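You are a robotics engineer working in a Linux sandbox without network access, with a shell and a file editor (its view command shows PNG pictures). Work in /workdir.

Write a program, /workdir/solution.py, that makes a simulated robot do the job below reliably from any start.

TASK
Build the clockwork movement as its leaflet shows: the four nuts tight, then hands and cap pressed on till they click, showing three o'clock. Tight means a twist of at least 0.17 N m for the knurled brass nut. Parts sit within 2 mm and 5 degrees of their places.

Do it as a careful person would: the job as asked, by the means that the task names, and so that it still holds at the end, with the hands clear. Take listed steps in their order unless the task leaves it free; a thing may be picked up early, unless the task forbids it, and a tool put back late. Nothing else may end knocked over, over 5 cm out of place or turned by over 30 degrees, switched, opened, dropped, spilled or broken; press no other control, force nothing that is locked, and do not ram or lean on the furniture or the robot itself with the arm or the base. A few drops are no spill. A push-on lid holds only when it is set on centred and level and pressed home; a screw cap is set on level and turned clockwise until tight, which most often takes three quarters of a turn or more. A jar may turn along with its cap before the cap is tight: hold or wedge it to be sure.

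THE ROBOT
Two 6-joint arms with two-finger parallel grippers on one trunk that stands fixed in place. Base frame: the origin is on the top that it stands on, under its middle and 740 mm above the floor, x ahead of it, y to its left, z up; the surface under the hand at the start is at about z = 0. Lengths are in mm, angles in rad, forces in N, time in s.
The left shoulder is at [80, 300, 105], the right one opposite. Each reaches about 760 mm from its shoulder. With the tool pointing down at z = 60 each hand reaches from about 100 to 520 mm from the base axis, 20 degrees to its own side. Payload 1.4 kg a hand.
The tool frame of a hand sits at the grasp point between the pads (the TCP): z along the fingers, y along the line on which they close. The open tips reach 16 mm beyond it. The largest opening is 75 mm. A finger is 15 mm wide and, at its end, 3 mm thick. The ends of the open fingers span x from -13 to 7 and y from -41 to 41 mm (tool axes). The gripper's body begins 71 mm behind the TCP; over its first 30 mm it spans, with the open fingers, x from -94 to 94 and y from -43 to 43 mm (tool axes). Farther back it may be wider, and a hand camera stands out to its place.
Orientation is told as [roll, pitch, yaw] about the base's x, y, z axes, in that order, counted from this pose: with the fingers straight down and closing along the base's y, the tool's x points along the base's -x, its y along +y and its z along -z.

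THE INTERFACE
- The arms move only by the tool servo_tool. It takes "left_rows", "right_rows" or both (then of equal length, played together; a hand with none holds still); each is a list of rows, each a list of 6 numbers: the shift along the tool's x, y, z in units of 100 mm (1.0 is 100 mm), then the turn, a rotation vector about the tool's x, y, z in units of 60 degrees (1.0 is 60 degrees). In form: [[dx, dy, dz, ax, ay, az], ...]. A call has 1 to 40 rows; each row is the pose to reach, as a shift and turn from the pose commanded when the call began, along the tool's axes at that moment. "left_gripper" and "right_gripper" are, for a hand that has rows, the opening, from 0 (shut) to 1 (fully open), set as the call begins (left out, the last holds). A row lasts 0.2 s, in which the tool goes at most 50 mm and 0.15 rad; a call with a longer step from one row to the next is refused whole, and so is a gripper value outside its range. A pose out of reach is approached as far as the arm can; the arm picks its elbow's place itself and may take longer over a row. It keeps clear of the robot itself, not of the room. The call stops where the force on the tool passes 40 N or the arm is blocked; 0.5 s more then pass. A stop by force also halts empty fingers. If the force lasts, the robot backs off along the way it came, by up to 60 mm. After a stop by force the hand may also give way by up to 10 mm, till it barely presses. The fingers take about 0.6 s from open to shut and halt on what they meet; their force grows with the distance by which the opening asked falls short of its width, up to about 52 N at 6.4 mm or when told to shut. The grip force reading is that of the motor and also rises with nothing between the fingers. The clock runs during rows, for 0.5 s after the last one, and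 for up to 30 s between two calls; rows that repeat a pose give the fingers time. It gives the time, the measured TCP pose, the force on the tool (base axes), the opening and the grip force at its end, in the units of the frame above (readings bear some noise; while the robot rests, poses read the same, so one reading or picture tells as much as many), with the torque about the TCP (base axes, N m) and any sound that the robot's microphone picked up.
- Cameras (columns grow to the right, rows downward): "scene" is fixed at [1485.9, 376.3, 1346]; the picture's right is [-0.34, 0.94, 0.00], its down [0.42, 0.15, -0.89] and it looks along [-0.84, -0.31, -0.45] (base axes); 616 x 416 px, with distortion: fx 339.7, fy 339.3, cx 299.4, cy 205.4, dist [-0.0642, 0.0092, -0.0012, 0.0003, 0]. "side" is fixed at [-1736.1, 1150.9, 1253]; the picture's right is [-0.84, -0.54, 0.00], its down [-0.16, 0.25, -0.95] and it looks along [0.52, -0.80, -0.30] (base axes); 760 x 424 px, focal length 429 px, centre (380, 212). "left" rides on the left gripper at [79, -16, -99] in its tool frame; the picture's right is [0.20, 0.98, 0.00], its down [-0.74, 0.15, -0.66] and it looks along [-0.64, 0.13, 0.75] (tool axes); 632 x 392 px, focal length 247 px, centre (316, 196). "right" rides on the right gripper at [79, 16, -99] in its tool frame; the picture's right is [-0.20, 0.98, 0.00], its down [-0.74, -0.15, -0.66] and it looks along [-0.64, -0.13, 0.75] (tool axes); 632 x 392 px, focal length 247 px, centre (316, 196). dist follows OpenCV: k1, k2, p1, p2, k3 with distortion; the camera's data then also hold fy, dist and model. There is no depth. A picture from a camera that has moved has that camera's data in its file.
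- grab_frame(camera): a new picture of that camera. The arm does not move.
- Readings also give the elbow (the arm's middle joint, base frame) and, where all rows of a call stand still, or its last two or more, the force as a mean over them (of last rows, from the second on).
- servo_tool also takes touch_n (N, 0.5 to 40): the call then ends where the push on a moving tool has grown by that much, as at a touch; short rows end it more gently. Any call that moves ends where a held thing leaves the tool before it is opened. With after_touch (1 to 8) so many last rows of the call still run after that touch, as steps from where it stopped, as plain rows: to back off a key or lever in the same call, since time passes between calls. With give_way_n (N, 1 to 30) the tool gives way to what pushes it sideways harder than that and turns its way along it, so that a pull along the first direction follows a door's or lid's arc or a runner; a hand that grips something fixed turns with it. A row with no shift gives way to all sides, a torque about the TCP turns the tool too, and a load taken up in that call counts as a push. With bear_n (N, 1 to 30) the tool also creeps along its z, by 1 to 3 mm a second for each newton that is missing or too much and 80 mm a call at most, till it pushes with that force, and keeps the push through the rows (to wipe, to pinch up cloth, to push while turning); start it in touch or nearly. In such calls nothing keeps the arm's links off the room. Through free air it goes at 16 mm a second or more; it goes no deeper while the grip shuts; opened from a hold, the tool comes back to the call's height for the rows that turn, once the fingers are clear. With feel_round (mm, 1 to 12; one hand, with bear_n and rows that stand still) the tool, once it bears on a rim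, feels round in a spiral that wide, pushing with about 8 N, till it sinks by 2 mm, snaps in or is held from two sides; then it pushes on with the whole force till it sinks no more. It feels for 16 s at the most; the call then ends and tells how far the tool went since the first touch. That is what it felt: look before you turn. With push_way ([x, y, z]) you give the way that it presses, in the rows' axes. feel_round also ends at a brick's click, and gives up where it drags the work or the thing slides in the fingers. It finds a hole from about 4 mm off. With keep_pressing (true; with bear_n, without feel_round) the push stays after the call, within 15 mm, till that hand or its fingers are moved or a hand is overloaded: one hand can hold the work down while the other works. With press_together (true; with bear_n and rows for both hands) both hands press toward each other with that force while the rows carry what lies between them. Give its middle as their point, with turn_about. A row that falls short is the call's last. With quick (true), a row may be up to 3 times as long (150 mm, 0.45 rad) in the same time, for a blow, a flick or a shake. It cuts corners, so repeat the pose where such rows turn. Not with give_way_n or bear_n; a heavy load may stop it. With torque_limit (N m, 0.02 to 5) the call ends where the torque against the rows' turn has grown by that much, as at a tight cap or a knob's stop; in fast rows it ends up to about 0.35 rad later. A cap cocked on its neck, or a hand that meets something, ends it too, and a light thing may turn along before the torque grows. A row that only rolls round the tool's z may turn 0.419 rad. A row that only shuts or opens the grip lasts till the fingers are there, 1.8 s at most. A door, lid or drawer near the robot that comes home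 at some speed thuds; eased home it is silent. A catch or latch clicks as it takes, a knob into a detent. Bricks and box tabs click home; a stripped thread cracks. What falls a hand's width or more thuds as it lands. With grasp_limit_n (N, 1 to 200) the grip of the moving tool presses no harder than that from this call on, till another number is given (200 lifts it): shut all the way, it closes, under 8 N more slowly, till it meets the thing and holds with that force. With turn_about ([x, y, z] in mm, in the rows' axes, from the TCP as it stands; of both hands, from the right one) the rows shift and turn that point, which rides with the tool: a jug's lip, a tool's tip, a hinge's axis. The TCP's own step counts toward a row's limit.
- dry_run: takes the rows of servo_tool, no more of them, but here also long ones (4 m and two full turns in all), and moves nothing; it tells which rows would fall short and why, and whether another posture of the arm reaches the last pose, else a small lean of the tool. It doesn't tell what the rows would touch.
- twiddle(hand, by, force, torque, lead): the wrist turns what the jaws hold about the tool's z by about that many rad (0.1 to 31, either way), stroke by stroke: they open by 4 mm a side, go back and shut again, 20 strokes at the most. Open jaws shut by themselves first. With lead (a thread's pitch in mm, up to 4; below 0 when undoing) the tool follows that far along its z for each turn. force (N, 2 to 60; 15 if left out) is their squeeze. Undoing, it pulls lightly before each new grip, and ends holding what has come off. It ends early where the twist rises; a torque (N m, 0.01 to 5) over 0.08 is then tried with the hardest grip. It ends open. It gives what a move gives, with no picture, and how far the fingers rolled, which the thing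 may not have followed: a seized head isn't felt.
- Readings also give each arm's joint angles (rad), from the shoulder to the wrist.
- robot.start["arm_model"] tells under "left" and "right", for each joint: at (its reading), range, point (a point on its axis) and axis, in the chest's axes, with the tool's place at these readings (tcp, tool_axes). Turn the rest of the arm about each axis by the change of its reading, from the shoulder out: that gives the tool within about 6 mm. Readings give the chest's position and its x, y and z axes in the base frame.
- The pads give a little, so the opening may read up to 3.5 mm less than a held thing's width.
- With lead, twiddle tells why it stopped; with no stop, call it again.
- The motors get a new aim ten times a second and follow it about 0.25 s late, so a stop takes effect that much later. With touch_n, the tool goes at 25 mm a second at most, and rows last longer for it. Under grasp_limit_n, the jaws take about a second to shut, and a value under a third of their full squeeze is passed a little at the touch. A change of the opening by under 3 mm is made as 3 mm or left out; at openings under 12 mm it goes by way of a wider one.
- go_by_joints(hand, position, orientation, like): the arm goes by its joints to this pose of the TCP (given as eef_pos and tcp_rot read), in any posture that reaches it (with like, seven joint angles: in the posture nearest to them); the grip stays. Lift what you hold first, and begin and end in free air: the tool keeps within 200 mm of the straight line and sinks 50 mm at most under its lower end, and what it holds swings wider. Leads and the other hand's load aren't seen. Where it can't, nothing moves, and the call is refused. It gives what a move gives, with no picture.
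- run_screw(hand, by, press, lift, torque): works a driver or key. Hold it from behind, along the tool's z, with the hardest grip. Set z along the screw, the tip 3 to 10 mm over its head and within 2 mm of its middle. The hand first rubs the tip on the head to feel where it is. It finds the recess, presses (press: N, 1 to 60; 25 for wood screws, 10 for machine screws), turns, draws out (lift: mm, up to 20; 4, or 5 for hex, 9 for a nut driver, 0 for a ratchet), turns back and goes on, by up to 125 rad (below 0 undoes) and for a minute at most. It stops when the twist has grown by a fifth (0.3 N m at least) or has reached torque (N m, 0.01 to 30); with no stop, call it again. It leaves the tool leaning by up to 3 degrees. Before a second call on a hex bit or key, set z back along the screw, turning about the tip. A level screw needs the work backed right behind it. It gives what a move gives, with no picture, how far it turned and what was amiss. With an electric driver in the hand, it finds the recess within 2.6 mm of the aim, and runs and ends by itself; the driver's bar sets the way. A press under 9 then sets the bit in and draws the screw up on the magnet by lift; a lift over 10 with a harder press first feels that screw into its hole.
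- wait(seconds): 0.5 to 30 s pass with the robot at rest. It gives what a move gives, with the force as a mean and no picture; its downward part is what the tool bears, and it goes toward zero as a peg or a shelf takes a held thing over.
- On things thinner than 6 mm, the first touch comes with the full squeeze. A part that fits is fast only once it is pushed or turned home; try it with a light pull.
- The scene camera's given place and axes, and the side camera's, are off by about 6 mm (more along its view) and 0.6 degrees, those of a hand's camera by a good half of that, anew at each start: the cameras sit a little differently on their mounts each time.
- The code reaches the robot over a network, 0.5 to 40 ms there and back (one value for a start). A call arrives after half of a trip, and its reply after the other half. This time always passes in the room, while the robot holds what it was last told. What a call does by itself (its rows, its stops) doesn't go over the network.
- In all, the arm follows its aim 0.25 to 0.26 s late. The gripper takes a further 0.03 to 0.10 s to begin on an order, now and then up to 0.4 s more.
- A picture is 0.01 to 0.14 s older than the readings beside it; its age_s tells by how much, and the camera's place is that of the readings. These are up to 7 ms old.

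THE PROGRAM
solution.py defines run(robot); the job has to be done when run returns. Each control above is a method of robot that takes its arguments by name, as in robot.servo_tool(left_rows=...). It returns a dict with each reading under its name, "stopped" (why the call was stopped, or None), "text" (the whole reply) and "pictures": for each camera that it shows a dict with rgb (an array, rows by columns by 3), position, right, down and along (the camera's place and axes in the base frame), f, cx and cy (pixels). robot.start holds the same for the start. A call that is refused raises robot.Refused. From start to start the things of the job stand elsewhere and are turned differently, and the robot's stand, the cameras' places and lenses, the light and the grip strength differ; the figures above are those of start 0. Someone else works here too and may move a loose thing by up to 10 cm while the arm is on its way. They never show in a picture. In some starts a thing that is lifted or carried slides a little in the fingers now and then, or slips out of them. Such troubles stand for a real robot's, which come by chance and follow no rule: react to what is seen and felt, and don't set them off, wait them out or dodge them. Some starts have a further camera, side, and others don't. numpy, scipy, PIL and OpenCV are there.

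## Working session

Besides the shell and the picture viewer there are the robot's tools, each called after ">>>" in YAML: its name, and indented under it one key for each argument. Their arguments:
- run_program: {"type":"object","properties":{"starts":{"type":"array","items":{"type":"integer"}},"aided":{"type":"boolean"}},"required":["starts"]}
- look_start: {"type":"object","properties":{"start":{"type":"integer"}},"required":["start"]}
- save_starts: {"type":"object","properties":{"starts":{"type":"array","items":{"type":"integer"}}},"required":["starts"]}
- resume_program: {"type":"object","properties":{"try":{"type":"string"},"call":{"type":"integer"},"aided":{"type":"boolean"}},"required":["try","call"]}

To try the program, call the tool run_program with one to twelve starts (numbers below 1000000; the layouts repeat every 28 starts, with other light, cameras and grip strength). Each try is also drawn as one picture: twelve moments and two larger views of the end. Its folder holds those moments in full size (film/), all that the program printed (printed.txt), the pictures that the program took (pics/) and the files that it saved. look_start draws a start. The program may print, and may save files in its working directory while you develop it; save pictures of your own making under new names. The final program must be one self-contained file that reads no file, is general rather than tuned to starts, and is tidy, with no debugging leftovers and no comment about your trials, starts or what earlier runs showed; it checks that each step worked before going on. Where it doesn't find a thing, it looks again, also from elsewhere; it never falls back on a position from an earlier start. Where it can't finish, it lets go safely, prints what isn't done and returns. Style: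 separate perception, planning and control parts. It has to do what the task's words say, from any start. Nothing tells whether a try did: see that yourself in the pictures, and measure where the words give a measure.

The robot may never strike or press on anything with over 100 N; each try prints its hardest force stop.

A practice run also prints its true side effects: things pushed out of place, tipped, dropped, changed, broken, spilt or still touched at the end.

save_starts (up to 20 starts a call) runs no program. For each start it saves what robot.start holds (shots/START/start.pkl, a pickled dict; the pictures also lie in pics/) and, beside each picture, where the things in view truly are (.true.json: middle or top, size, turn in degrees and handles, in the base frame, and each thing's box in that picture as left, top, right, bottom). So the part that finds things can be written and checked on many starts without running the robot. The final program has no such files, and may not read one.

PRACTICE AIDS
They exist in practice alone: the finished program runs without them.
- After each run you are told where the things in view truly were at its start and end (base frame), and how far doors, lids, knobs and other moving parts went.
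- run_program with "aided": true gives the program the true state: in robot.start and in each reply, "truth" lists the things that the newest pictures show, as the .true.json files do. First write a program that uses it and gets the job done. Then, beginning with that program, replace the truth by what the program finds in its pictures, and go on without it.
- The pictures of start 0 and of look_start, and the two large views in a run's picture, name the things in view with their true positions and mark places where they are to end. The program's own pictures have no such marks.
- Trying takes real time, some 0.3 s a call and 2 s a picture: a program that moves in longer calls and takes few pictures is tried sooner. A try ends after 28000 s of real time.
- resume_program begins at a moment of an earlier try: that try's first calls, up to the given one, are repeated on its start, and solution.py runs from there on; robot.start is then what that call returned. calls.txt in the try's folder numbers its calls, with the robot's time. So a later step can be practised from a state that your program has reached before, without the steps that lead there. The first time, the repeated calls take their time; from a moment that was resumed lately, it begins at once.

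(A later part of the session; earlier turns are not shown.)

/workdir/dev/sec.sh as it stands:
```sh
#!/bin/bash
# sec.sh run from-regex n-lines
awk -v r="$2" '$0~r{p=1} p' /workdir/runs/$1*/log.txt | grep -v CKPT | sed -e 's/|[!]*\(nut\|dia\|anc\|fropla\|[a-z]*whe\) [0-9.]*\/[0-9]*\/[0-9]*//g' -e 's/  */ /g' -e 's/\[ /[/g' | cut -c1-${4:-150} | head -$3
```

```bash
cd /workdir/dev; ./sec.sh 030_start218 "^minute hand" 60 260; diff src_old3/60_job.py src/60_job.py | head -150
```

```text
minute hand left room 3.4 tilt 0.08 score 9.9 [204. -16. 0.]
 travel 480 spare 2.0 [-1.5 0.4 3.1 | -0.3 0.4 0.1]
 look 481 left bacpla 0.71/195/3|minhan 0.89/128/13|houhan 0.56/68/7|cap 0.82/68/6
 settle 483 [0.4 -0.2 -1.2]
 at grip [0.6 -0.1 -0.4 | 0.2 -0.1 0.1]
 width 12.3 [0.8 -0.5 -0.3 | 0.0 -0.2 0.1]
 look 487 left held [1.0 0.1 -0.7 | 0.1 0.6 0.6]|bacpla 0.67/224/7|minhan 0.90/68/0|houhan 0.54/90/3|cap 0.84/68/3
 true: minutha [225, -18, 19, -89, 1]
 travel 489 spare 0.3 [1.8 1.4 -4.2 | 0.4 -0.0 0.1]
 look 490 left held [1.2 0.3 -0.4 | -0.5 0.7 0.2]|bacpla 0.67/41/0|minhan 0.69/61/2|houhan 0.75/103/1
 true: minutha [328, 110, 132, -80, 0]
 settle 491 [0.1 -0.3 -0.6]
 gate 492 t 1186 [0.4 -0.0 8.7 | 0.2 -0.1 -0.2] F [0.4 -0.6 0.5] w 12.0
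 lowered 494 t 1189 [0.7 0.6 0.3 | 0.1 -0.0 -0.1] F [1.1 -1. 3.4] w 12.0
 look 495 left held [7.9 -0.6 -10.4 | -2.8 1.5 -4.0]|bacpla 0.59/30/6|!!minhan 0.47/33/24|houhan 0.74/77/4|NEAR minhan True 0.68
 true: minutha [327, 113, 108, -74, 1]
 seated 495 t 1189 [-6.9 0.3 9.8 | 2.0 0.7 4.2] F [1.1 -1. 3.4] w 12.0
 settle 501 [-6.1 1. 1.4] [-5.8 1.1 0. ] [-5.6 1.2 1.1] [-5.3 1.1 1.2] [-5.3 1.2 0. ] [-4.9 1.2 1.5]
 lowered 503 t 1203 [-4.9 1.2 9.6 | 0.0 1.1 0.1] F [-1.3 0.1 6.8] w 12.0
 look 505 left held [9.6 -0.6 -12.5 | -4.3 2.9 -4.6]|bacpla 0.73/39/9|minhan 0.63/36/2|houhan 0.77/71/6
 true: minutha [327, 111, 107, -77, 2]
 stirred 507 t 1212 [-8.2 1.6 11.1 | -0.3 1.2 -0.6] F [-1.4 0.5 2.3] w 12.0
 lowered 509 t 1215 [-8.3 1.7 11.0 | -0.3 1.1 -0.6] F [-2.6 -1.1 7.3] w 12.0
 look 511 left held [10.0 -0.5 -13.3 | -6.7 3.1 -5.0]|bacpla 0.73/38/10|minhan 0.67/36/2|houhan 0.69/76/4
 stirred 513 t 1225 [-9.1 2.0 11.7 | 0.1 1.6 -0.8] F [-1.2 -0.5 4.3] w 12.0
 lowered 515 t 1228 [-8.9 1.8 11.4 | -0.4 0.8 -0.6] F [-2.5 0.8 6.4] w 12.0
 look 517 left held [10.1 -0.4 -13.5 | -7.3 3.4 -5.2]|bacpla 0.80/46/11|minhan 0.70/34/1|houhan 0.67/75/3
 true: minutha [327, 111, 106, -77, 5]
 stirred 519 t 1237 [-8.7 1.8 11.6 | 0.3 1.6 -0.7] F [-2.7 -0.4 2.9] w 12.0
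 lowered 521 t 1240 [-8.6 1.8 11.3 | 0.1 1.2 -0.6] F [-2.2 -0.8 6.8] w 12.0
MISHAP 521 minute hand it sticks on its way down
 travel 524 spare 2.0 [-7.3 1.6 -16.8 | 1.6 3.2 -0.4]
 look 525 left held [10.4 -0.4 -13.6 | -7.3 3.8 -4.9]|bacpla 0.81/55/9|minhan 0.68/35/1|houhan 0.66/75/3
 settle 530 [22. -5.5 11. ] [3.2 0.6 1.9] [1.6 0.7 2.5] [0.4 1.1 1.3] [0.1 -0.3 -0.7]
 gate 531 t 1254 [0.6 0.2 10.6 | 0.0 -0.3 0.1] F [0.3 -0.8 3.1] w 12.0
 lowered 533 t 1256 [0.4 -0.2 10.2 | -0.7 -1.1 0.1] F [1. -0.4 5.9] w 12.0
 look 535 left held [24.1 -0.6 -10.9 | -7.5 6.6 -3.8]|bacpla 0.64/33/4|!!minhan 0.33/32/5|houhan 0.71/104/1|NEAR minhan True 0.56
 true: minutha [337, 110, 108, -76, 7]
 stirred 537 t 1266 [1.5 -2.0 -6.9 | -0.3 0.0 -0.5] F [-0.1 0.5 0.8] w 12.0
 lowered 538 t 1267 [1.3 -1.0 -6.0 | -0.1 0.0 -0.4] F [0.6 -1.1 -1. ] w 12.0
 look 539 left held [24.1 -0.6 -11.0 | -7.5 6.6 -3.8]|bacpla 0.64/49/6|!!minhan 0.39/62/67|houhan 0.70/92/1|NEAR minhan False 0.46
 true: minutha [351, 107, 98, -76, 9]
 seated 539 t 1267 [1.2 -1.2 -5.9 | -0.2 0.0 -0.5] F [0.6 -1.1 -1. ] w 12.0
 push 540 4 [-0.0 0.4 -1.2 | 0.1 -0.2 -0.1] [-1.2 0.2 2.9] 12.0
 push 541 8 [0.5 1.1 -1.6 | 0.4 -0.1 -0.1] [-1.6 1.2 6.2] 12.0
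 push 542 12 [0.3 0.9 -5.4 | 0.7 0.0 -0.3] [-1.3 0.7 7.7] 12.0
 push 543 16 [1.0 0.9 -8.8 | 1.1 0.1 -0.4] [-1.1 -0.1 10.1] 12.0
 look 548 left bacpla 0.62/45/1|minhan 0.45/36/7|houhan 0.67/106/3
 true: minutha [334, 101, 76, 64, 92]
 released 548 t 1278 [3.5 -1.3 -12.7 | -0.1 0.2 -6.2] F [-0.9 0.5 -1.3] w 25.8
 travel 550 spare 1.4 [1.8 -0.3 -0.2 | -0.1 -0.7 0.3]
 look 551 left bacpla 0.74/53/10|minhan 0.63/38/6|houhan 0.76/103/1
 true: minutha [333, 100, 76, 61, 90]
 settle 557 [-2.3 0.2 -0.1] [-0.2 -1.8 3.1] [1.9 -0.1 1. ] [-0.6 0.5 -3.2] [-0.1 -0.7 -1.6]
 at grip [1.9 0.5 1.7 | -0.1 -0.2 -0.0]
 width 4.5 [1.6 0.4 -0.6 | 0.0 -0.3 -0.0]
MISHAP 560 minute hand the fingers did not close on it
 travel 564 spare 2.0 [2.2 0.1 0.3 | -0.1 -0.1 0.0]
 look 565 left bacpla 0.66/53/6|minhan 0.55/37/5|houhan 0.77/105/1
 true: minutha [331, 101, 77, 78, 90]
145a146
>         hand.sounds.clear()
195c196
<             if grip.offset()[2] < slack:
---
>             if grip.offset()[2] < slack or hand.clicked:
203,216d203
<     def look_at_pointer(self, grip):
<         """Opens the fingers, which hide a hand's pointer, for a look at how it is turned."""
<         hand, part, width = grip.hand, grip.part, grip.hand.opening
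<         hand.line_to(hand.tool.frame, 3)
<         part.hand_over(grip.base, spread(0.5, (0.01, 0.01, 0.12)))
<         hand.held = None
<         hand.grip(40)
<         self.look_at_plate(hand, part)
<         hand.grip(0)
<         if abs(hand.opening - width) > 2:
<             raise Mishap("the fingers did not close on it again")
<         part.hand_over(hand.tool, spread(0.3, 0.005))
<         hand.held = part
< 
220d206
<         hand.sounds.clear()
223,226c209
<             if step.kind in AIMED and step.kind in PRESSED:
<                 self.look_at_pointer(grip)
<             else:
<                 self.look_with_load(grip)
---
>             self.look_with_load(grip)
230c213
<             if true or not tries_left or hand.heard("snap", "click"):
---
>             if true or not tries_left or hand.clicked:
234c217
<             if not hand.heard("snap", "click"):
---
>             if not hand.clicked:
236c219
<             step.fast = hand.heard("snap", "click")
---
>             step.fast = hand.clicked
271c254
<         grip = step.grip
---
>         grip, hand = step.grip, step.grip.hand
272a256
>         step.refits += 1
274,276c258,264
<             step.fast = False
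<             grip.hand.press(grip.part.local[:3, 3], -32, 5)
<             grip.hand.line_to(grip.over_place(step.entry + 12), 4)
---
>             hand.press(grip.part.local[:3, 3], -32, 5)
>             if hand.heard("pop"):
>                 step.fast = False
>                 hand.sounds.clear()
>                 hand.line_to(grip.over_place(step.entry + 12), 4)
>                 return
>             hand.line_to(grip.over_place(0), 3)
279c267
<             self.let_go(step, grip)
---
>         self.let_go(step, grip)
294,296c282
<             self.scene.forget(hand.held)
<             hand.held = None
<             hand.follow([raised(hand, hand.posture, 35)], 12)
---
>             self.look_for_fallen(step, on_pins)
299a286,296
>     def look_for_fallen(self, step, on_pins):
>         """A part has left the fingers. It may have slid down its pins; else it is sought anew."""
>         grip, hand, part = step.grip, step.grip.hand, step.grip.part
>         hand.held = None
>         self.scene.forget(part)
>         hand.follow([raised(hand, hand.posture, 35)], 12, opening=step.width + JAW_PLAY)
>         if on_pins:
>             part.reset(grip.base, grip.seat, spread((0.5, 0.5, 2), (0.01, 0.01, 0.2)))
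>             if self.look(hand, [part]):
>                 self.scene.forget(part)
> 
371c368
<         step.fast = hand.heard("snap", "click") or step.grip.offset()[2] < 0.8
---
>         step.fast = hand.clicked or step.grip.offset()[2] < 0.8
383c380,381
<         if step.kind in AIMED and abs(offset[5]) > 0.055:
---
>         most_turn, most_height = (0.055, 2.2) if step.refits < 2 else (0.087, 3.5)
>         if step.kind in AIMED and abs(offset[5]) > most_turn:
387c385
<         return "not down" if offset[2] > 2.2 else None
---
>         return "not down" if offset[2] > most_height else None
411,414c409,413
<         carried = 0
<         for _ in range(20):
<             if self.fault(step) is None:
<                 return
---
>         carried, attempts = 0, Counter()
>         while fault := self.fault(step):
>             attempts[fault] += 1
>             if attempts[fault] > (30 if fault == "not fitted" else 6):
>                 raise Impasse(f"the {step.kind.name} is still {fault}")
426c425,460
<         raise Impasse(f"the {step.kind.name} is still {self.fault(step)}")
---
> 
>     def withdraw(self):
>         """Puts back what is still held, or else lowers it till it rests, and gets clear."""
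>         hand = self.busy
>         for step in self.steps:
>             if hand and step.grip and step.grip.part is hand.held:
>                 with suppress(Mishap):
>                     self.set_down(step, step.grip.origin)
>         if hand and hand.held:
>             with suppress(Mishap):
>                 hand.rise(-hand.held.frame[2, 3], 5, touch_n=8)
>             hand.held = None
>             with suppress(Mishap):
>                 hand.grip(hand.opening + JAW_PLAY)
>                 hand.rise(40)
>         with suppress(Mishap):
>             self.park()
> 
>     def build(self):
>         try:
>             self.survey()
>             for step in self.steps:
>                 self.carry_out(step)
>                 save_state(self, "s%d" % self.steps.index(step))  #D
>         except (Mishap, Impasse) as trouble:
>             print(f"Giving up: {trouble}.")
>             log("Impasse", trouble)  #D
>         finally:
>             self.withdraw()
>         undone = [f"{step.kind.name} {self.fault(step)}" for step in self.steps if self.fault(step)]
>         print(f"Not done: {', '.join(undone)}." if undone else "The movement is built.")
>         log("FINISHED", undone)  #D
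> 
> 
> def run(robot):
>     Job(robot).build()
```

```bash
cd /workdir/runs/030_start218*; ls | head -20; python3 -c "
import cv2, numpy as np
ims=[cv2.imread('o%d.jpg'%n) for n in (487,490,495)]
print(ims[0].shape)
raw=cv2.imread('raw495_left.png'); raw=cv2.resize(raw,None,fx=2,fy=2,interpolation=cv2.INTER_CUBIC)[::-1,::-1]
ims.append(raw)
c=[cv2.resize(i[150:550,400:900],None,fx=1.5,fy=1.5,interpolation=cv2.INTER_CUBIC) for i in ims]
cv2.imwrite('/tmp/a.jpg',np.vstack([np.hstack(c[:2]),np.hstack(c[2:])]))
"
```

```text
calls.pkl
calls.txt
ck_m119.pkl
ck_m521.pkl
ck_m560.pkl
ck_m569.pkl
ck_m580.pkl
ck_m591.pkl
ck_m603.pkl
ck_m612.pkl
ck_s0.pkl
ck_s1.pkl
ck_s10.pkl
ck_s11.pkl
ck_s2.pkl
ck_s3.pkl
ck_s4.pkl
ck_s5.pkl
ck_s6.pkl
ck_s7.pkl
(784, 1264, 3)
```

View /tmp/a.jpg

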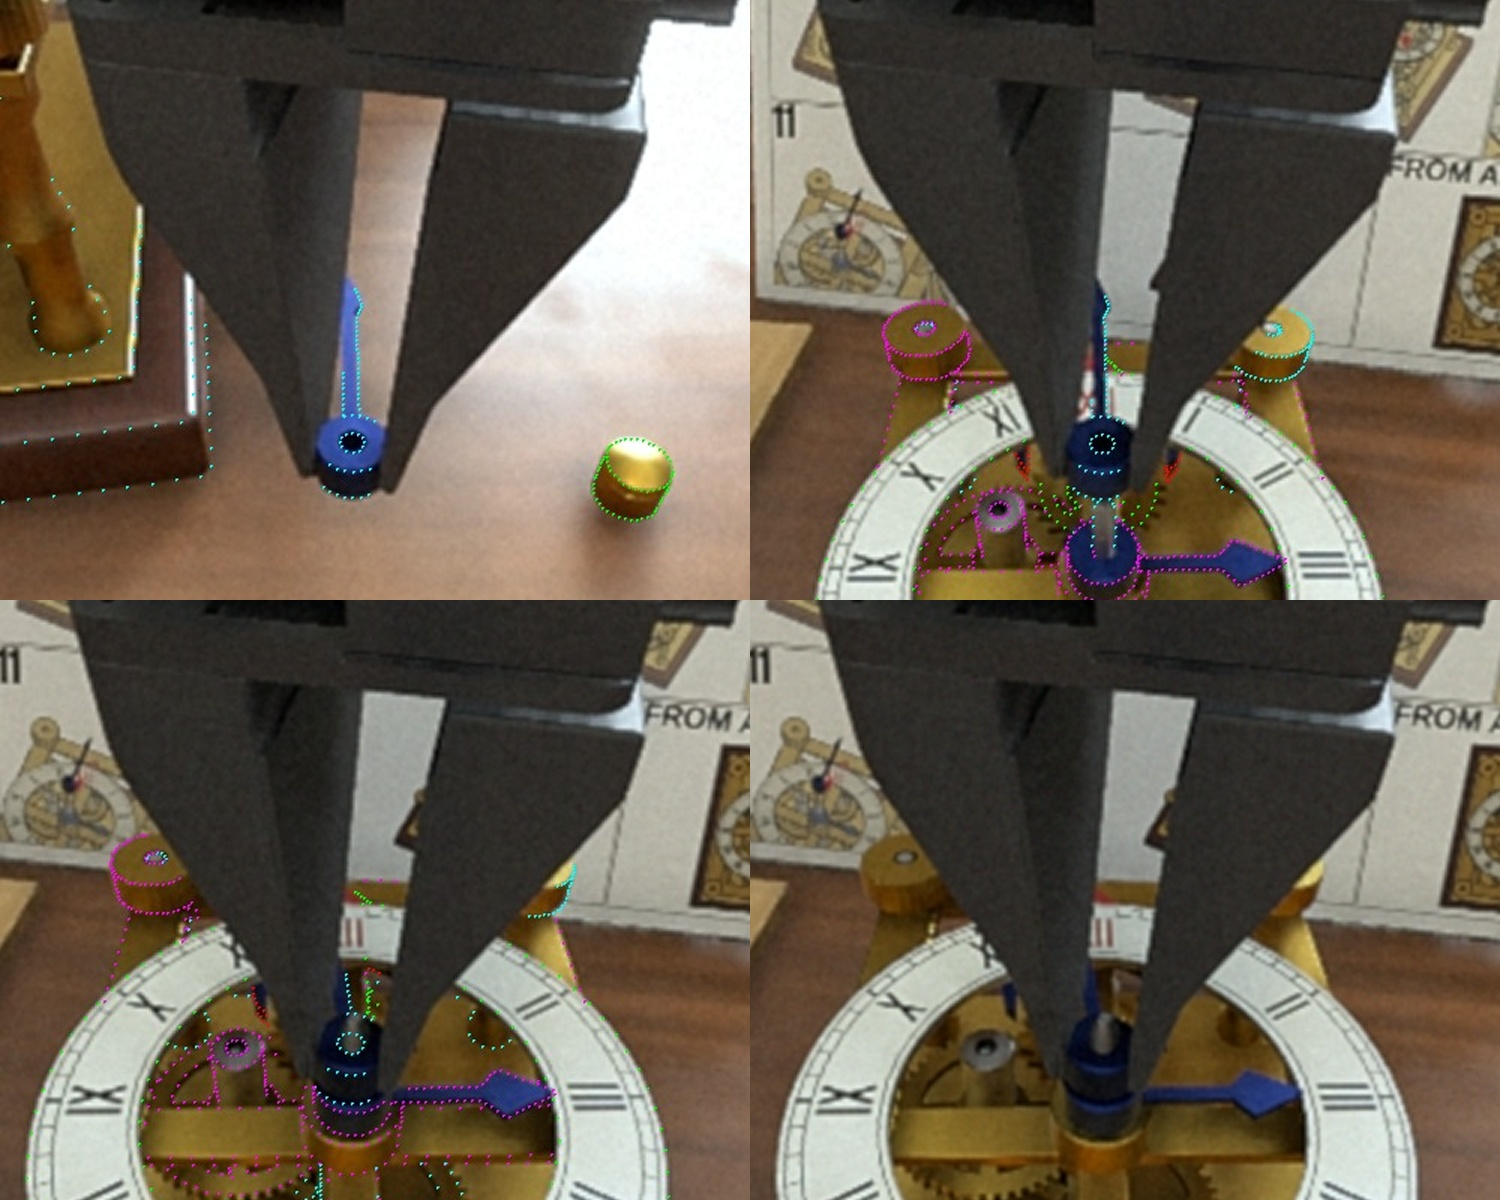

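```bash
cd /workdir/dev; cat t17.py; python3 t17.py 030 2>&1 | cut -c1-330 | head -40
```

```text
import pickle,sys,glob,re
for d in sorted(glob.glob('/workdir/runs/%s*'%sys.argv[1])):
    try: calls={c[0]:c for c in pickle.load(open(d+'/calls.pkl','rb'))}
    except Exception: continue
    def tru(n,name):
        for k in range(n,n-2,-1):
            T=calls[k][3].get('truth')
            if T and calls[k][1]=='grab_frame':
                T=T['things'] if isinstance(T,dict) else T
                a=[t for t in T if name in t['name']]; p=[t for t in T if 'back plate' in t['name']]
                if a and p: return '%+.0f/%.0f'%((a[0]['yaw']-p[0]['yaw']+180)%360-180,a[0]['tilt'])
        return '?'
    cur=None; out={}
    for l in open(d+'/log.txt'):
        m=re.match(r'(hour hand|minute hand|cap) (left|right) .*tilt ([-\d.]+)',l)
        if m: cur=m.group(1) if m.group(1)!='cap' else None; out.setdefault(cur,[]).append('%s%s'%(m.group(2)[0],m.group(3)))
        if not cur: continue
        m=re.match(r'\s+(gate|seated|released|pressed|stirred) (\d+) t \d+ \[\s*(\S+)\s+(\S+)\s+(\S+) \|\s*(\S+)\s+(\S+)\s+(\S+)\]',l)
        if m:
            n=int(m.group(2)); k=m.group(1)
            if k=='gate':
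                n=max(j for j in calls if j<n and calls[j][1]=='grab_frame')
            out[cur].append('%s z%s y%s(%s)'%(k[:3],m.group(5),m.group(8),tru(n,cur)) if k!='stirred' else 'stir')
        if 'snap' in l or "'pop'" in l: out[cur].append('SNAP' if 'snap' in l else 'POP')
    for k,v in out.items():
        if k: print(d[-3:],k[:4],' '.join(v)[:330])
215 hour r0.32 gat z18.0 y-0.2(-1/2) sea z3.7 y-1.2(-1/2) SNAP rel z1.6 y-1.6(-2/0)
215 minu l0.16 gat z9.0 y-0.1(+1/1) sea z8.8 y5.1(+5/1) stir stir stir gat z8.4 y-0.1(+0/6) stir stir stir gat z4.7 y0.3(+3/3) rel z0.8 y-1.1(+1/1) l-0.08 gat z11.8 y-0.0(+0/1) sea z2.0 y0.1(+1/4) SNAP rel z0.7 y1.4(+1/0)
218 hour l0.16 gat z16.2 y0.2(+0/1) sea z0.6 y0.3(+1/1) SNAP rel z-0.6 y0.6(+1/0)
218 minu l0.08 gat z8.7 y-0.2(+1/0) sea z9.8 y4.2(+7/1) stir stir stir gat z10.6 y0.1(+4/5) stir sea z-5.9 y-0.5(+5/9) rel z-12.7 y-6.2(+145/92)
219 hour l0.24 gat z17.5 y-0.1(+0/0) sea z1.3 y-0.0(+0/1) SNAP rel z-0.4 y-0.3(+0/0)
219 minu l0.16 gat z8.8 y0.1(+0/1) sea z1.5 y0.4(+0/1) SNAP rel z0.2 y1.9(+2/0)
220 hour r0.40 gat z19.6 y0.1(+0/3) stir sea z4.8 y-0.2(+0/4) SNAP rel z0.2 y-1.0(-1/0)
220 minu l0.16 gat z7.7 y-0.4(+0/1) sea z14.2 y1.2(+0/3) stir stir stir gat z10.1 y-0.1(+2/4) stir stir stir gat z9.6 y0.0(-26/9) gat z9.9 y-0.2(-26/7) gat z9.8 y-0.1(-26/7) stir gat z10.2 y0.1(-26/8) stir gat z10.0 y-0.3(-27/8) stir gat z10.4 y0.0(-26/7) gat z10.3 y-0.1(-26/7) gat z10.4 y0.1(-26/7) stir gat z10.6 y-0.2(-26/8) s
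221 hour l0.08 gat z19.9 y0.0(+0/0) sea z1.9 y-0.2(+0/1) SNAP rel z0.1 y-0.5(+0/0)
221 minu l0.08 gat z9.2 y-0.0(+0/1) sea z8.8 y-1.0(+1/3) stir stir stir gat z12.0 y0.0(+2/2) stir stir stir gat z11.8 y-0.3(+18/15) gat z11.4 y-0.0(+17/5) gat z10.7 y0.0(+18/5) stir gat z10.9 y0.2(+17/6) stir gat z10.8 y-0.2(+17/6) stir gat z10.8 y0.2(+18/5) gat z10.7 y0.3(+18/5) gat z5.2 y-0.1(+18/6) rel z1.6 y-0.5(+16/1) l0.00
223 hour l0.08 gat z16.1 y0.0(+0/0) sea z-0.6 y-0.1(+0/0) SNAP rel z-1.2 y-0.6(+0/0)
223 minu l0.00 gat z9.8 y0.1(+0/0) sea z1.5 y0.2(+1/2) SNAP rel z0.7 y1.3(+1/0)
224 hour l0.08 gat z15.8 y-0.2(+0/1) sea z0.5 y-0.4(+0/1) SNAP rel z-0.7 y-0.6(-1/0)
224 minu l0.08 gat z8.2 y-0.0(+0/1) sea z0.9 y0.5(+0/1) SNAP rel z0.1 y0.2(+0/0)
225 hour l0.08 gat z17.4 y0.1(-1/1) sea z0.4 y0.2(+0/0) SNAP rel z-1.0 y0.2(+0/0)
225 minu l-0.24 gat z9.2 y0.1(-1/1) sea z1.5 y0.1(+0/1) SNAP rel z1.0 y0.9(+1/0)
226 hour l0.08 gat z17.1 y-0.0(+0/2) sea z0.6 y0.0(+0/1) SNAP rel z-1.1 y0.2(+0/0)
226 minu l0.08 gat z7.2 y0.2(-1/2) sea z2.8 y-0.1(-1/1) SNAP rel z1.1 y-0.4(-1/0)
```

```bash
cd /workdir/dev; for n in 219 223 224 225 226 221; do echo == $n; ./sec.sh 030_start$n "^minute hand" 22 170 | tail -n +8 | awk '/^cap/{exit} 1'; done
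```

```text
== 219
 true: minutha [303, -85, 18, -93, 1]
 travel 535 spare 1.5 [-0.5 -1.1 0.5 | -0.4 0.0 -0.2]
 look 536 left held [-0.8 0.4 -1.2 | -1.2 0.8 -1.6]|bacpla 0.65/58/4|minhan 0.62/61/3|houhan 0.73/107/3
 true: minutha [408, 68, 136, -89, 1]
 settle 539 [0.5 -0.2 -3.2] [-0.2 0.9 -0.9] [0.2 -0. 0.6]
 gate 540 t 1262 [0.3 0.5 8.8 | -0.1 -0.3 0.1] F [1.1 -1.1 -0.1] w 12.2
 lowered 542 t 1265 [0.4 0.7 0.8 | -0.4 -0.3 -0.2] F [0.8 -1.3 1.9] w 12.2
 look 543 left held [0.3 0.0 -1.8 | -1.6 0.8 -2.1]|bacpla 0.61/63/3|minhan 0.59/51/8|houhan 0.66/74/3
 true: minutha [410, 71, 108, -89, 1]
 seated 543 t 1265 [-0.9 0.4 1.5 | -0.1 -0.4 0.4] F [0.8 -1.3 1.9] w 12.2
 push 544 4 [0.2 0.5 -0.1 | -0.4 -0.1 0.0] [0.2 -0.8 2.6] 12.2
 push 545 8 [0.0 0.6 -1.0 | -0.4 0.0 0.0] [-1.4 0.3 6.8] 12.2
 push 546 12 [0.2 0.4 -1.7 | -0.2 0.2 -0.1] [0.2 -1. 10.1] 12.2
 push 547 16 [0.2 0.8 -2.5 | -0.2 0.2 -0.1] [-2.2 0.9 12.1] 12.2
 ! call 548 None [('heard', 'snap')]
== 223
 true: minutha [163, 44, 21, -80, 1]
 travel 482 spare 0.8 [-0.8 -1.7 -1.9 | -0.1 0.2 -0.5]
 look 483 left held [-0.2 0.2 -2.6 | 0.5 -2.9 -1.8]|bacpla 0.66/156/8|minhan 0.77/93/2|houhan 0.75/101/5
 true: minutha [345, 91, 134, -91, 0]
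 settle 489 [1. 1.3 -1.8] [1.2 -0.4 1.1] [-0.6 0.1 0.8] [-0.4 0.3 2.6] [-0.7 0.1 0.3] [0.3 0.1 1.2]
 gate 490 t 1187 [0.4 0.5 9.8 | -0.1 -0.0 0.1] F [0.3 -0.6 0. ] w 12.2
 lowered 492 t 1190 [0.2 0.5 1.1 | -0.3 -0.3 0.1] F [-0.2 -0.8 4.7] w 12.2
 look 493 left held [0.0 0.3 -2.7 | 0.7 -3.2 -2.0]|bacpla 0.72/132/8|minhan 0.82/86/1|houhan 0.78/27/3
 true: minutha [347, 96, 109, -90, 2]
 seated 493 t 1190 [0.7 0.2 1.5 | -0.2 -0.0 0.2] F [-0.2 -0.8 4.7] w 12.2
 push 494 4 [-0.5 -0.2 -0.5 | -0.2 0.2 0.0] [-1.6 0.9 4.4] 12.2
 push 495 8 [-0.8 -0.3 -1.1 | -0.3 0.5 -0.0] [-1. 0.5 8.8] 12.2
 push 496 12 [-1.4 -0.6 -1.6 | -0.3 0.6 -0.1] [-1.2 0.9 11.1] 12.2
 ! call 497 None [('heard', 'snap')]
 push 497 16 [-1.6 -0.5 -3.0 | -0.4 0.8 -0.1] [0.2 -0.8 16.1] 12.2
== 224
 true: minutha [223, -10, 21, -92, 1]
 travel 486 spare 0.7 [-1.1 3.0 -3.3 | 0.9 0.3 0.2]
 look 487 left held [-0.7 0.0 -1.4 | 0.4 -1.5 1.4]|bacpla 0.70/23/3|minhan 0.61/74/4|houhan 0.78/103/4
 true: minutha [349, 110, 132, -92, 1]
 settle 493 [0.2 0.3 2.9] [-0.3 0.2 -2.1] [0.2 0.1 -1.7] [-0.1 -0.1 1.3] [-0.5 -0.4 -0.1] [-0.3 -0.2 0.7]
 gate 494 t 1192 [0.6 0.2 8.2 | 0.2 0.1 -0.0] F [0.7 -0.1 -0.2] w 12.5
 lowered 496 t 1195 [0.6 0.0 0.5 | -0.4 -0.4 0.1] F [0.8 -1.1 4.2] w 12.5
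 look 497 left held [0.1 -0.2 -1.7 | 1.1 -1.2 0.9]|bacpla 0.72/38/10|minhan 0.73/63/6|houhan 0.70/67/7|cap 0.86/69/4
 true: minutha [352, 107, 107, -92, 1]
 seated 497 t 1195 [-0.1 -0.2 0.9 | -1.0 0.0 0.5] F [0.8 -1.1 4.2] w 12.5
 push 498 4 [0.2 0.5 -0.2 | -0.2 -0.1 -0.1] [-0.9 -1.5 3.8] 12.5
 push 499 8 [0.0 0.4 -0.9 | -0.1 -0.1 -0.0] [0.2 0.6 8.6] 12.5
 push 500 12 [-0.0 0.5 -1.5 | 0.0 0.0 -0.1] [-1. -0.6 9.8] 12.5
 ! call 501 None [('heard', 'snap')]
 push 501 16 [0.3 0.5 -2.6 | -0.1 0.2 -0.1] [0.8 -0.2 13.9] 12.5
== 225
 true: minutha [193, -10, 21, -109, 1]
 travel 506 spare 0.6 [-1.8 -0.6 -2.3 | 0.2 0.5 -0.3]
 look 507 left held [0.8 0.3 -1.5 | 1.3 -1.5 -4.5]|bacpla 0.68/108/6|minhan 0.79/97/2|houhan 0.70/85/3
 true: minutha [291, 109, 133, -86, 1]
 settle 511 [1. 1.2 -0.3] [-0. 1. 0.3] [0.4 -0.5 0.5] [0.1 0.4 0.5]
 gate 512 t 1227 [0.2 0.1 9.2 | -0.2 0.0 0.1] F [0.4 -0.8 -0.7] w 12.0
 lowered 514 t 1230 [0.5 0.1 1.2 | -0.3 -0.0 0.2] F [-0.8 0.2 5.2] w 12.0
 look 515 left held [0.8 0.2 -1.6 | 1.7 -1.7 -4.4]|bacpla 0.75/78/7|minhan 0.88/91/1|houhan 0.81/33/3
 true: minutha [294, 111, 108, -85, 1]
 seated 515 t 1230 [0.4 0.2 1.5 | 0.0 0.4 0.1] F [-0.8 0.2 5.2] w 12.0
 push 516 4 [-0.6 -0.3 -0.5 | -0.2 0.4 -0.1] [-0.2 -0.2 4.7] 12.0
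 push 517 8 [-1.1 -0.5 -1.0 | -0.3 0.6 -0.1] [-0.7 -0.4 7.1] 12.0
 push 518 12 [-1.2 -0.8 -1.6 | -0.3 0.8 -0.1] [-1.2 -0.2 11.6] 12.0
 push 519 16 [-1.8 -1.0 -1.9 | -0.4 0.9 -0.1] [-1.2 -0.4 15.9] 12.0
 push 520 20 [-2.3 -1.4 -2.9 | -0.4 1.2 -0.1] [0.1 0.4 18.2] 12.0
== 226
 true: minutha [254, -10, 21, -71, 0]
 travel 515 spare 2.0 [-0.8 -2.7 -3.3 | 0.7 0.1 0.1]
 look 516 left held [0.7 0.0 -2.8 | -1.3 -1.3 -10.5]|bacpla 0.68/39/9|minhan 0.78/34/1|houhan 0.78/106/2
 true: minutha [316, 92, 131, -93, 2]
 settle 522 [0.6 0.9 -0.1] [-0.2 0.6 0.3] [0.1 -1.2 3.5] [-0.2 -0.7 0.8] [-0.4 0.6 0.7] [-0.1 0.2 0.2]
 gate 523 t 1273 [-0.3 0.3 7.2 | 0.1 0.1 0.2] F [0.9 -0.2 0.6] w 11.9
 lowered 524 t 1274 [0.2 0.4 1.7 | -0.0 -0.0 0.3] F [-0.1 -1.1 3. ] w 11.9
 look 525 left held [1.6 -0.6 -3.6 | -0.7 -0.9 -10.2]|bacpla 0.73/42/2|minhan 0.72/27/10|houhan 0.78/69/5
 true: minutha [318, 95, 107, -93, 1]
 seated 525 t 1274 [-1.4 0.2 2.8 | -0.4 0.7 -0.1] F [-0.1 -1.1 3. ] w 11.9
 push 526 4 [-0.0 0.1 -0.3 | -0.1 0.2 0.1] [-0.4 -0.4 5.6] 11.9
 push 527 8 [-0.5 0.0 -0.9 | -0.1 0.1 0.0] [1.3 -0.3 8. ] 11.9
 push 528 12 [-0.5 0.3 -1.5 | -0.2 -0.0 0.0] [1.1 -0.8 11.6] 11.9
 push 529 16 [-0.2 0.6 -2.0 | -0.2 -0.0 0.1] [0.5 -1.3 14.3] 11.9
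 ! call 530 None [('heard', 'snap')]
== 221
 true: minutha [233, -40, 20, -72, 1]
 travel 485 spare 2.0 [-1.3 0.6 0.9 | -0.2 0.2 0.1]
 look 486 left held [-0.3 0.1 -1.0 | -1.1 2.1 -5.8]|bacpla 0.75/40/5|minhan 0.85/41/2|houhan 0.73/108/3
 true: minutha [308, 99, 136, -94, 1]
 settle 488 [0.8 0.5 -2.7] [-0.2 -0.4 0.6]
 gate 489 t 1201 [-0.4 -0.3 9.2 | 0.0 -0.0 -0.0] F [1.1 -0.3 -0.1] w 12.2
 lowered 491 t 1204 [-0.1 0.0 1.8 | -0.5 -0.3 0.1] F [1.3 -0.9 4.5] w 12.2
 look 492 left held [6.1 -0.8 -8.8 | -2.5 5.8 -4.6]|bacpla 0.69/55/1|!!minhan 0.64/32/19|houhan 0.57/69/11|cap 0.83/68/1|NEAR minhan True 0.68
 true: minutha [310, 99, 109, -93, 3]
 seated 492 t 1204 [-7.1 2.1 8.8 | 2.1 2.8 -1.0] F [1.3 -0.9 4.5] w 12.2
 settle 498 [-6.6 2.6 2. ] [-5.9 2.9 -0.7] [-5.5 2.7 -0.3] [-5.5 3.1 0.2] [-5.6 3. -0. ] [-5.2 2.7 -1.4]
 lowered 500 t 1218 [-5.2 3.0 8.4 | 0.2 1.0 -0.4] F [-2.4 -0.4 7.2] w 11.9
 look 502 left held [7.9 -1.0 -11.6 | -2.9 5.2 -5.6]|bacpla 0.72/52/18|minhan 0.67/35/13|houhan 0.68/71/9|cap 0.79/68/0
 stirred 504 t 1228 [-9.1 3.3 10.9 | -0.7 1.5 -0.7] F [-1.6 1.3 4. ] w 11.9
 lowered 506 t 1230 [-9.0 3.4 10.6 | -1.1 0.9 -0.7] F [-2. 0.3 5.8] w 11.9
```

```bash
cd /workdir/dev; python3 t17.py 028 2>&1 | cut -c1-260 | grep minu; cat src/30_arm.py; for n in 215 220; do ./sec.sh 030_start$n "^minute hand" 18 170 | tail -n +4; done
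```

```text
205 minu l0.08 gat z9.0 y-0.0(-1/2) sea z1.5 y-1.9(-3/5) sea z1.8 y-0.2(-1/5) SNAP rel z1.3 y-1.3(-1/0)
206 minu l0.08 gat z8.4 y-0.1(+0/1) sea z1.5 y2.3(+3/5) sea z1.4 y-4.2(-4/4) SNAP stir stir stir sea z2.5 y3.6(+4/0) rel z1.6 y3.8(+4/0) POP gat z18.9 y0.1(+0/2) gat z18.7 y-0.0(-1/3) gat z8.3 y0.1(+0/3) sea z3.4 y1.7(+0/4) sea z3.1 y1.0(-2/4) rel z2.6 y-0.7(-
208 minu l0.24 gat z10.8 y-0.2(+0/1) sea z3.7 y2.6(+1/5) SNAP stir sea z1.2 y-1.5(-1/0) rel z2.0 y-1.6(-1/0)
209 minu l0.16 gat z9.6 y0.0(+0/0) sea z1.7 y3.1(+3/5) sea z1.3 y-0.6(+0/5) SNAP rel z0.6 y-0.9(-1/0)
210 minu l0.08 gat z6.3 y-0.1(+0/1) sea z2.2 y-2.5(-2/4) sea z1.6 y-0.6(+0/4) SNAP rel z1.0 y-1.6(-1/0)
211 minu l0.08 gat z8.0 y0.1(+0/0) sea z1.6 y-0.0(+0/4) SNAP rel z0.0 y0.3(+0/0)
212 minu l0.08 gat z8.1 y-0.3(+0/1) sea z2.1 y-0.7(-1/4) SNAP rel z1.6 y-0.1(+0/0)
213 minu l0.08 gat z8.9 y0.2(+0/0) sea z2.0 y2.6(+3/4) sea z2.1 y-0.5(+0/4) SNAP rel z1.4 y-1.2(-1/0)
214 minu l0.08 gat z9.6 y0.1(-1/0) sea z0.9 y-0.8(-1/5) SNAP rel z0.0 y-0.7(-1/0)
# =============================================================================
# The arms' linkage
# =============================================================================

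class Linkage:
    """An arm as the robot's own model gives it. Works on many postures at once."""

    TURNING = [0, 1, 3, 4, 5, 6]
    MASSES = np.array([1.3, 0.9, 0.46, 0.35, 0.7])

    def __init__(self, start, side):
        model, chest = start["arm_model"][side], np.array(start["chest position"])
        self.at = np.array(model["at"])[self.TURNING]
        self.low, self.high = np.array(model["range"])[self.TURNING].T
        self.points = np.array(model["point"])[self.TURNING] + chest
        self.axes = unit(np.array(model["axis"])[self.TURNING])
        axes = Rotation.from_matrix(np.transpose(model["tool_axes"])).as_matrix()
        self.tool = pose(np.array(model["tcp"]) + chest, axes)
        self.base = self.points[0, :2]

    def chain(self, joints):
        """The tool's pose, and a point on and the direction of each joint's axis."""
        angles = (np.asarray(joints) - self.at)[..., None, None]
        frame = np.broadcast_to(np.eye(4), angles.shape[:-3] + (4, 4))
        points, axes = [], []
        for k, (point, axis) in enumerate(zip(self.points, self.axes)):
            points.append(frame[..., :3, :3] @ point + frame[..., :3, 3])
            axes.append(frame[..., :3, :3] @ axis)
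            cross, angle = skew(axis), angles[..., k, :, :]
            change = np.sin(angle) * cross + (1 - np.cos(angle)) * (cross @ cross)
            step = np.zeros(frame.shape)
            step[..., :3, :3], step[..., :3, 3] = change, -change @ point
            frame = frame + frame @ step
        return frame @ self.tool, np.stack(points, -2), np.stack(axes, -2)

    def tool_at(self, joints):
        return self.chain(joints)[0]

    def motion(self, joints):
        """The tool's pose and its twist per unit of each joint (in columns)."""
        tool, points, axes = self.chain(joints)
        swing = np.cross(axes, tool[..., None, :3, 3] - points)
        return tool, np.swapaxes(np.concatenate([swing, axes], -1), -1, -2)

    def solve(self, targets, seed=None, bias=0.0):
        """Joints for these tool poses and how far, biased or not, they are inside their ranges."""
        targets = np.asarray(targets)
        joints = np.array(np.broadcast_to(self.guess(targets) if seed is None else seed,
                                          targets.shape[:-2] + (6,)))
        scale = np.array([300.0] * 3 + [1.0] * 3)
        for _ in range(25):
            tool, motion = self.motion(joints)
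            twist = np.cross(tool[..., :3, :3], targets[..., :3, :3], axis=-2).sum(-1) / 2
            error = np.concatenate([targets[..., :3, 3] - tool[..., :3, 3], twist], -1) / scale
            if np.abs(error).max() < 1e-6:
                break
            motion = motion / scale[:, None]
            back = np.swapaxes(motion, -1, -2)
            step = np.linalg.solve(back @ motion + 1e-4 * np.eye(6), back @ error[..., None])[..., 0]
            joints += step * np.minimum(1, 0.4 / (np.abs(step).max(-1, keepdims=True) + 1e-12))
        margin = np.minimum(joints - self.low + np.minimum(bias, 0),
                            self.high - joints - np.maximum(bias, 0)).min(-1)
        return joints, np.where(np.abs(error).max(-1) < 1e-3, margin, -1.0)

    def guess(self, targets):
        offset = targets[..., :2, 3] - self.base
        bearing = np.arctan2(offset[..., 1], offset[..., 0])
        heading = np.arctan2(-targets[..., 0, 1], targets[..., 1, 1])
        joints = np.zeros(targets.shape[:-2] + (6,)) + (0, 0.3, 1.5, 1.1, np.pi / 2, 0)
        joints[..., 0] = bearing * self.axes[0, 2]
        joints[..., 5] = wrap(heading - bearing) * np.sign(self.axes[5, 2])
        return joints

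    def loads(self, joints):
        """Rough torques (N m) of the arm's own weight on its joints."""
        tool, points, axes = self.chain(joints)
        middles = np.r_[(points[1:4] + points[2:5]) / 2, [points[5], carry(tool, (8, 0, -90))]]
        weights = -9.81e-3 * self.MASSES[:, None] * Z
        return np.array([0] + [np.cross(middles[k - 1:] - points[k], weights[k - 1:]).sum(0) @ axes[k]
                               for k in range(1, 6)])
 settle 549 [-0.2 0.3 -1.2]
 at grip [-0.9 -0.1 -0.6 | 0.7 -0.2 0.1]
 width 12.3 [-0.6 -0.6 -1.2 | 0.5 -0.4 0.1]
 look 553 left held [-0.8 0.1 -0.9 | -0.0 0.4 -1.1]|bacpla 0.60/198/4|minhan 0.70/69/1|houhan 0.61/109/2|cap 0.85/68/2
 true: minutha [244, -95, 19, -91, 1]
 travel 555 spare 1.4 [-0.4 -0.3 -0.6 | 0.3 -0.1 0.3]
 look 556 left held [-0.8 0.5 -0.7 | -0.8 0.5 -1.2]|bacpla 0.71/49/5|minhan 0.66/62/2|houhan 0.80/107/3
 true: minutha [350, 57, 135, -93, 1]
 settle 558 [0. 1.4 -4.1] [0.3 -0.3 0.4]
 gate 559 t 1324 [0.7 0.1 9.0 | -0.1 -0.2 -0.1] F [0.4 -0.5 -0.1] w 12.1
 lowered 561 t 1327 [1.2 0.5 1.2 | -0.4 -0.6 -0.0] F [0.7 -0.7 2.6] w 12.1
 look 562 left held [6.4 -1.6 -9.8 | -1.4 3.2 -6.3]|bacpla 0.63/62/3|!!minhan 0.48/31/27|houhan 0.70/74/3|NEAR minhan True 0.61
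 true: minutha [352, 60, 108, -89, 1]
 seated 562 t 1327 [-7.9 1.0 8.8 | 0.3 2.1 5.1] F [0.7 -0.7 2.6] w 12.1
 settle 568 [-7.1 2.1 1.6] [-6.7 2.5 0. ] [-6.5 2.1 0.8] [-6.4 2.2 -0.6] [-6. 2.5 -0.6] [-6. 2.5 -0.7]
 settle 544 [-1.7 -0.7 -0. ] [-1. 2.8 -3.5] [2.4 -0.4 3.7] [0.3 0.1 2.7] [0.2 -1.1 2.2] [-0.7 0.1 -2.1]
 at grip [-0.3 -0.1 1.2 | -0.1 -0.0 0.1]
 width 12.0 [-0.1 0.1 -0.9 | -0.2 -0.1 0.1]
 look 549 left held [-1.2 -0.0 -1.3 | -1.1 0.7 -5.4]|bacpla 0.59/240/7|minhan 0.88/45/2|cap 0.85/42/3
 true: minutha [300, -101, 21, -110, 1]
 travel 551 spare 2.0 [-0.0 -1.6 0.2 | -0.3 -0.3 -0.3]
 look 552 left held [-0.5 -0.0 -1.7 | -1.0 3.1 -4.8]|bacpla 0.55/67/20|minhan 0.84/44/3|houhan 0.73/102/3
 true: minutha [406, 59, 137, -88, 1]
 settle 555 [0.3 1.5 -3.2] [-0.6 -0.1 -1.4] [0.1 0.1 -0.9]
 gate 556 t 1279 [-0.1 0.4 7.7 | 0.2 0.1 -0.4] F [0.5 -0.9 -0.5] w 12.0
 lowered 557 t 1281 [0.1 0.1 1.9 | -0.2 -0.2 -0.4] F [1.1 -0.5 2.4] w 12.0
 look 558 left held [9.1 -1.8 -16.3 | -2.5 0.5 -6.2]|bacpla 0.59/63/2|!!minhan 0.46/32/17|houhan 0.67/72/12|NEAR minhan True 0.55
 true: minutha [408, 63, 109, -88, 3]
 seated 558 t 1281 [-12.5 2.2 14.2 | 0.4 -3.0 1.2] F [1.1 -0.5 2.4] w 12.0
 settle 564 [-10.6 3.2 3.8] [-10.1 3.4 0.5] [-9.7 3.4 1. ] [-9.6 3.2 -0. ] [-9.4 3.1 0.1] [-9.2 3.3 -0.2]
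```

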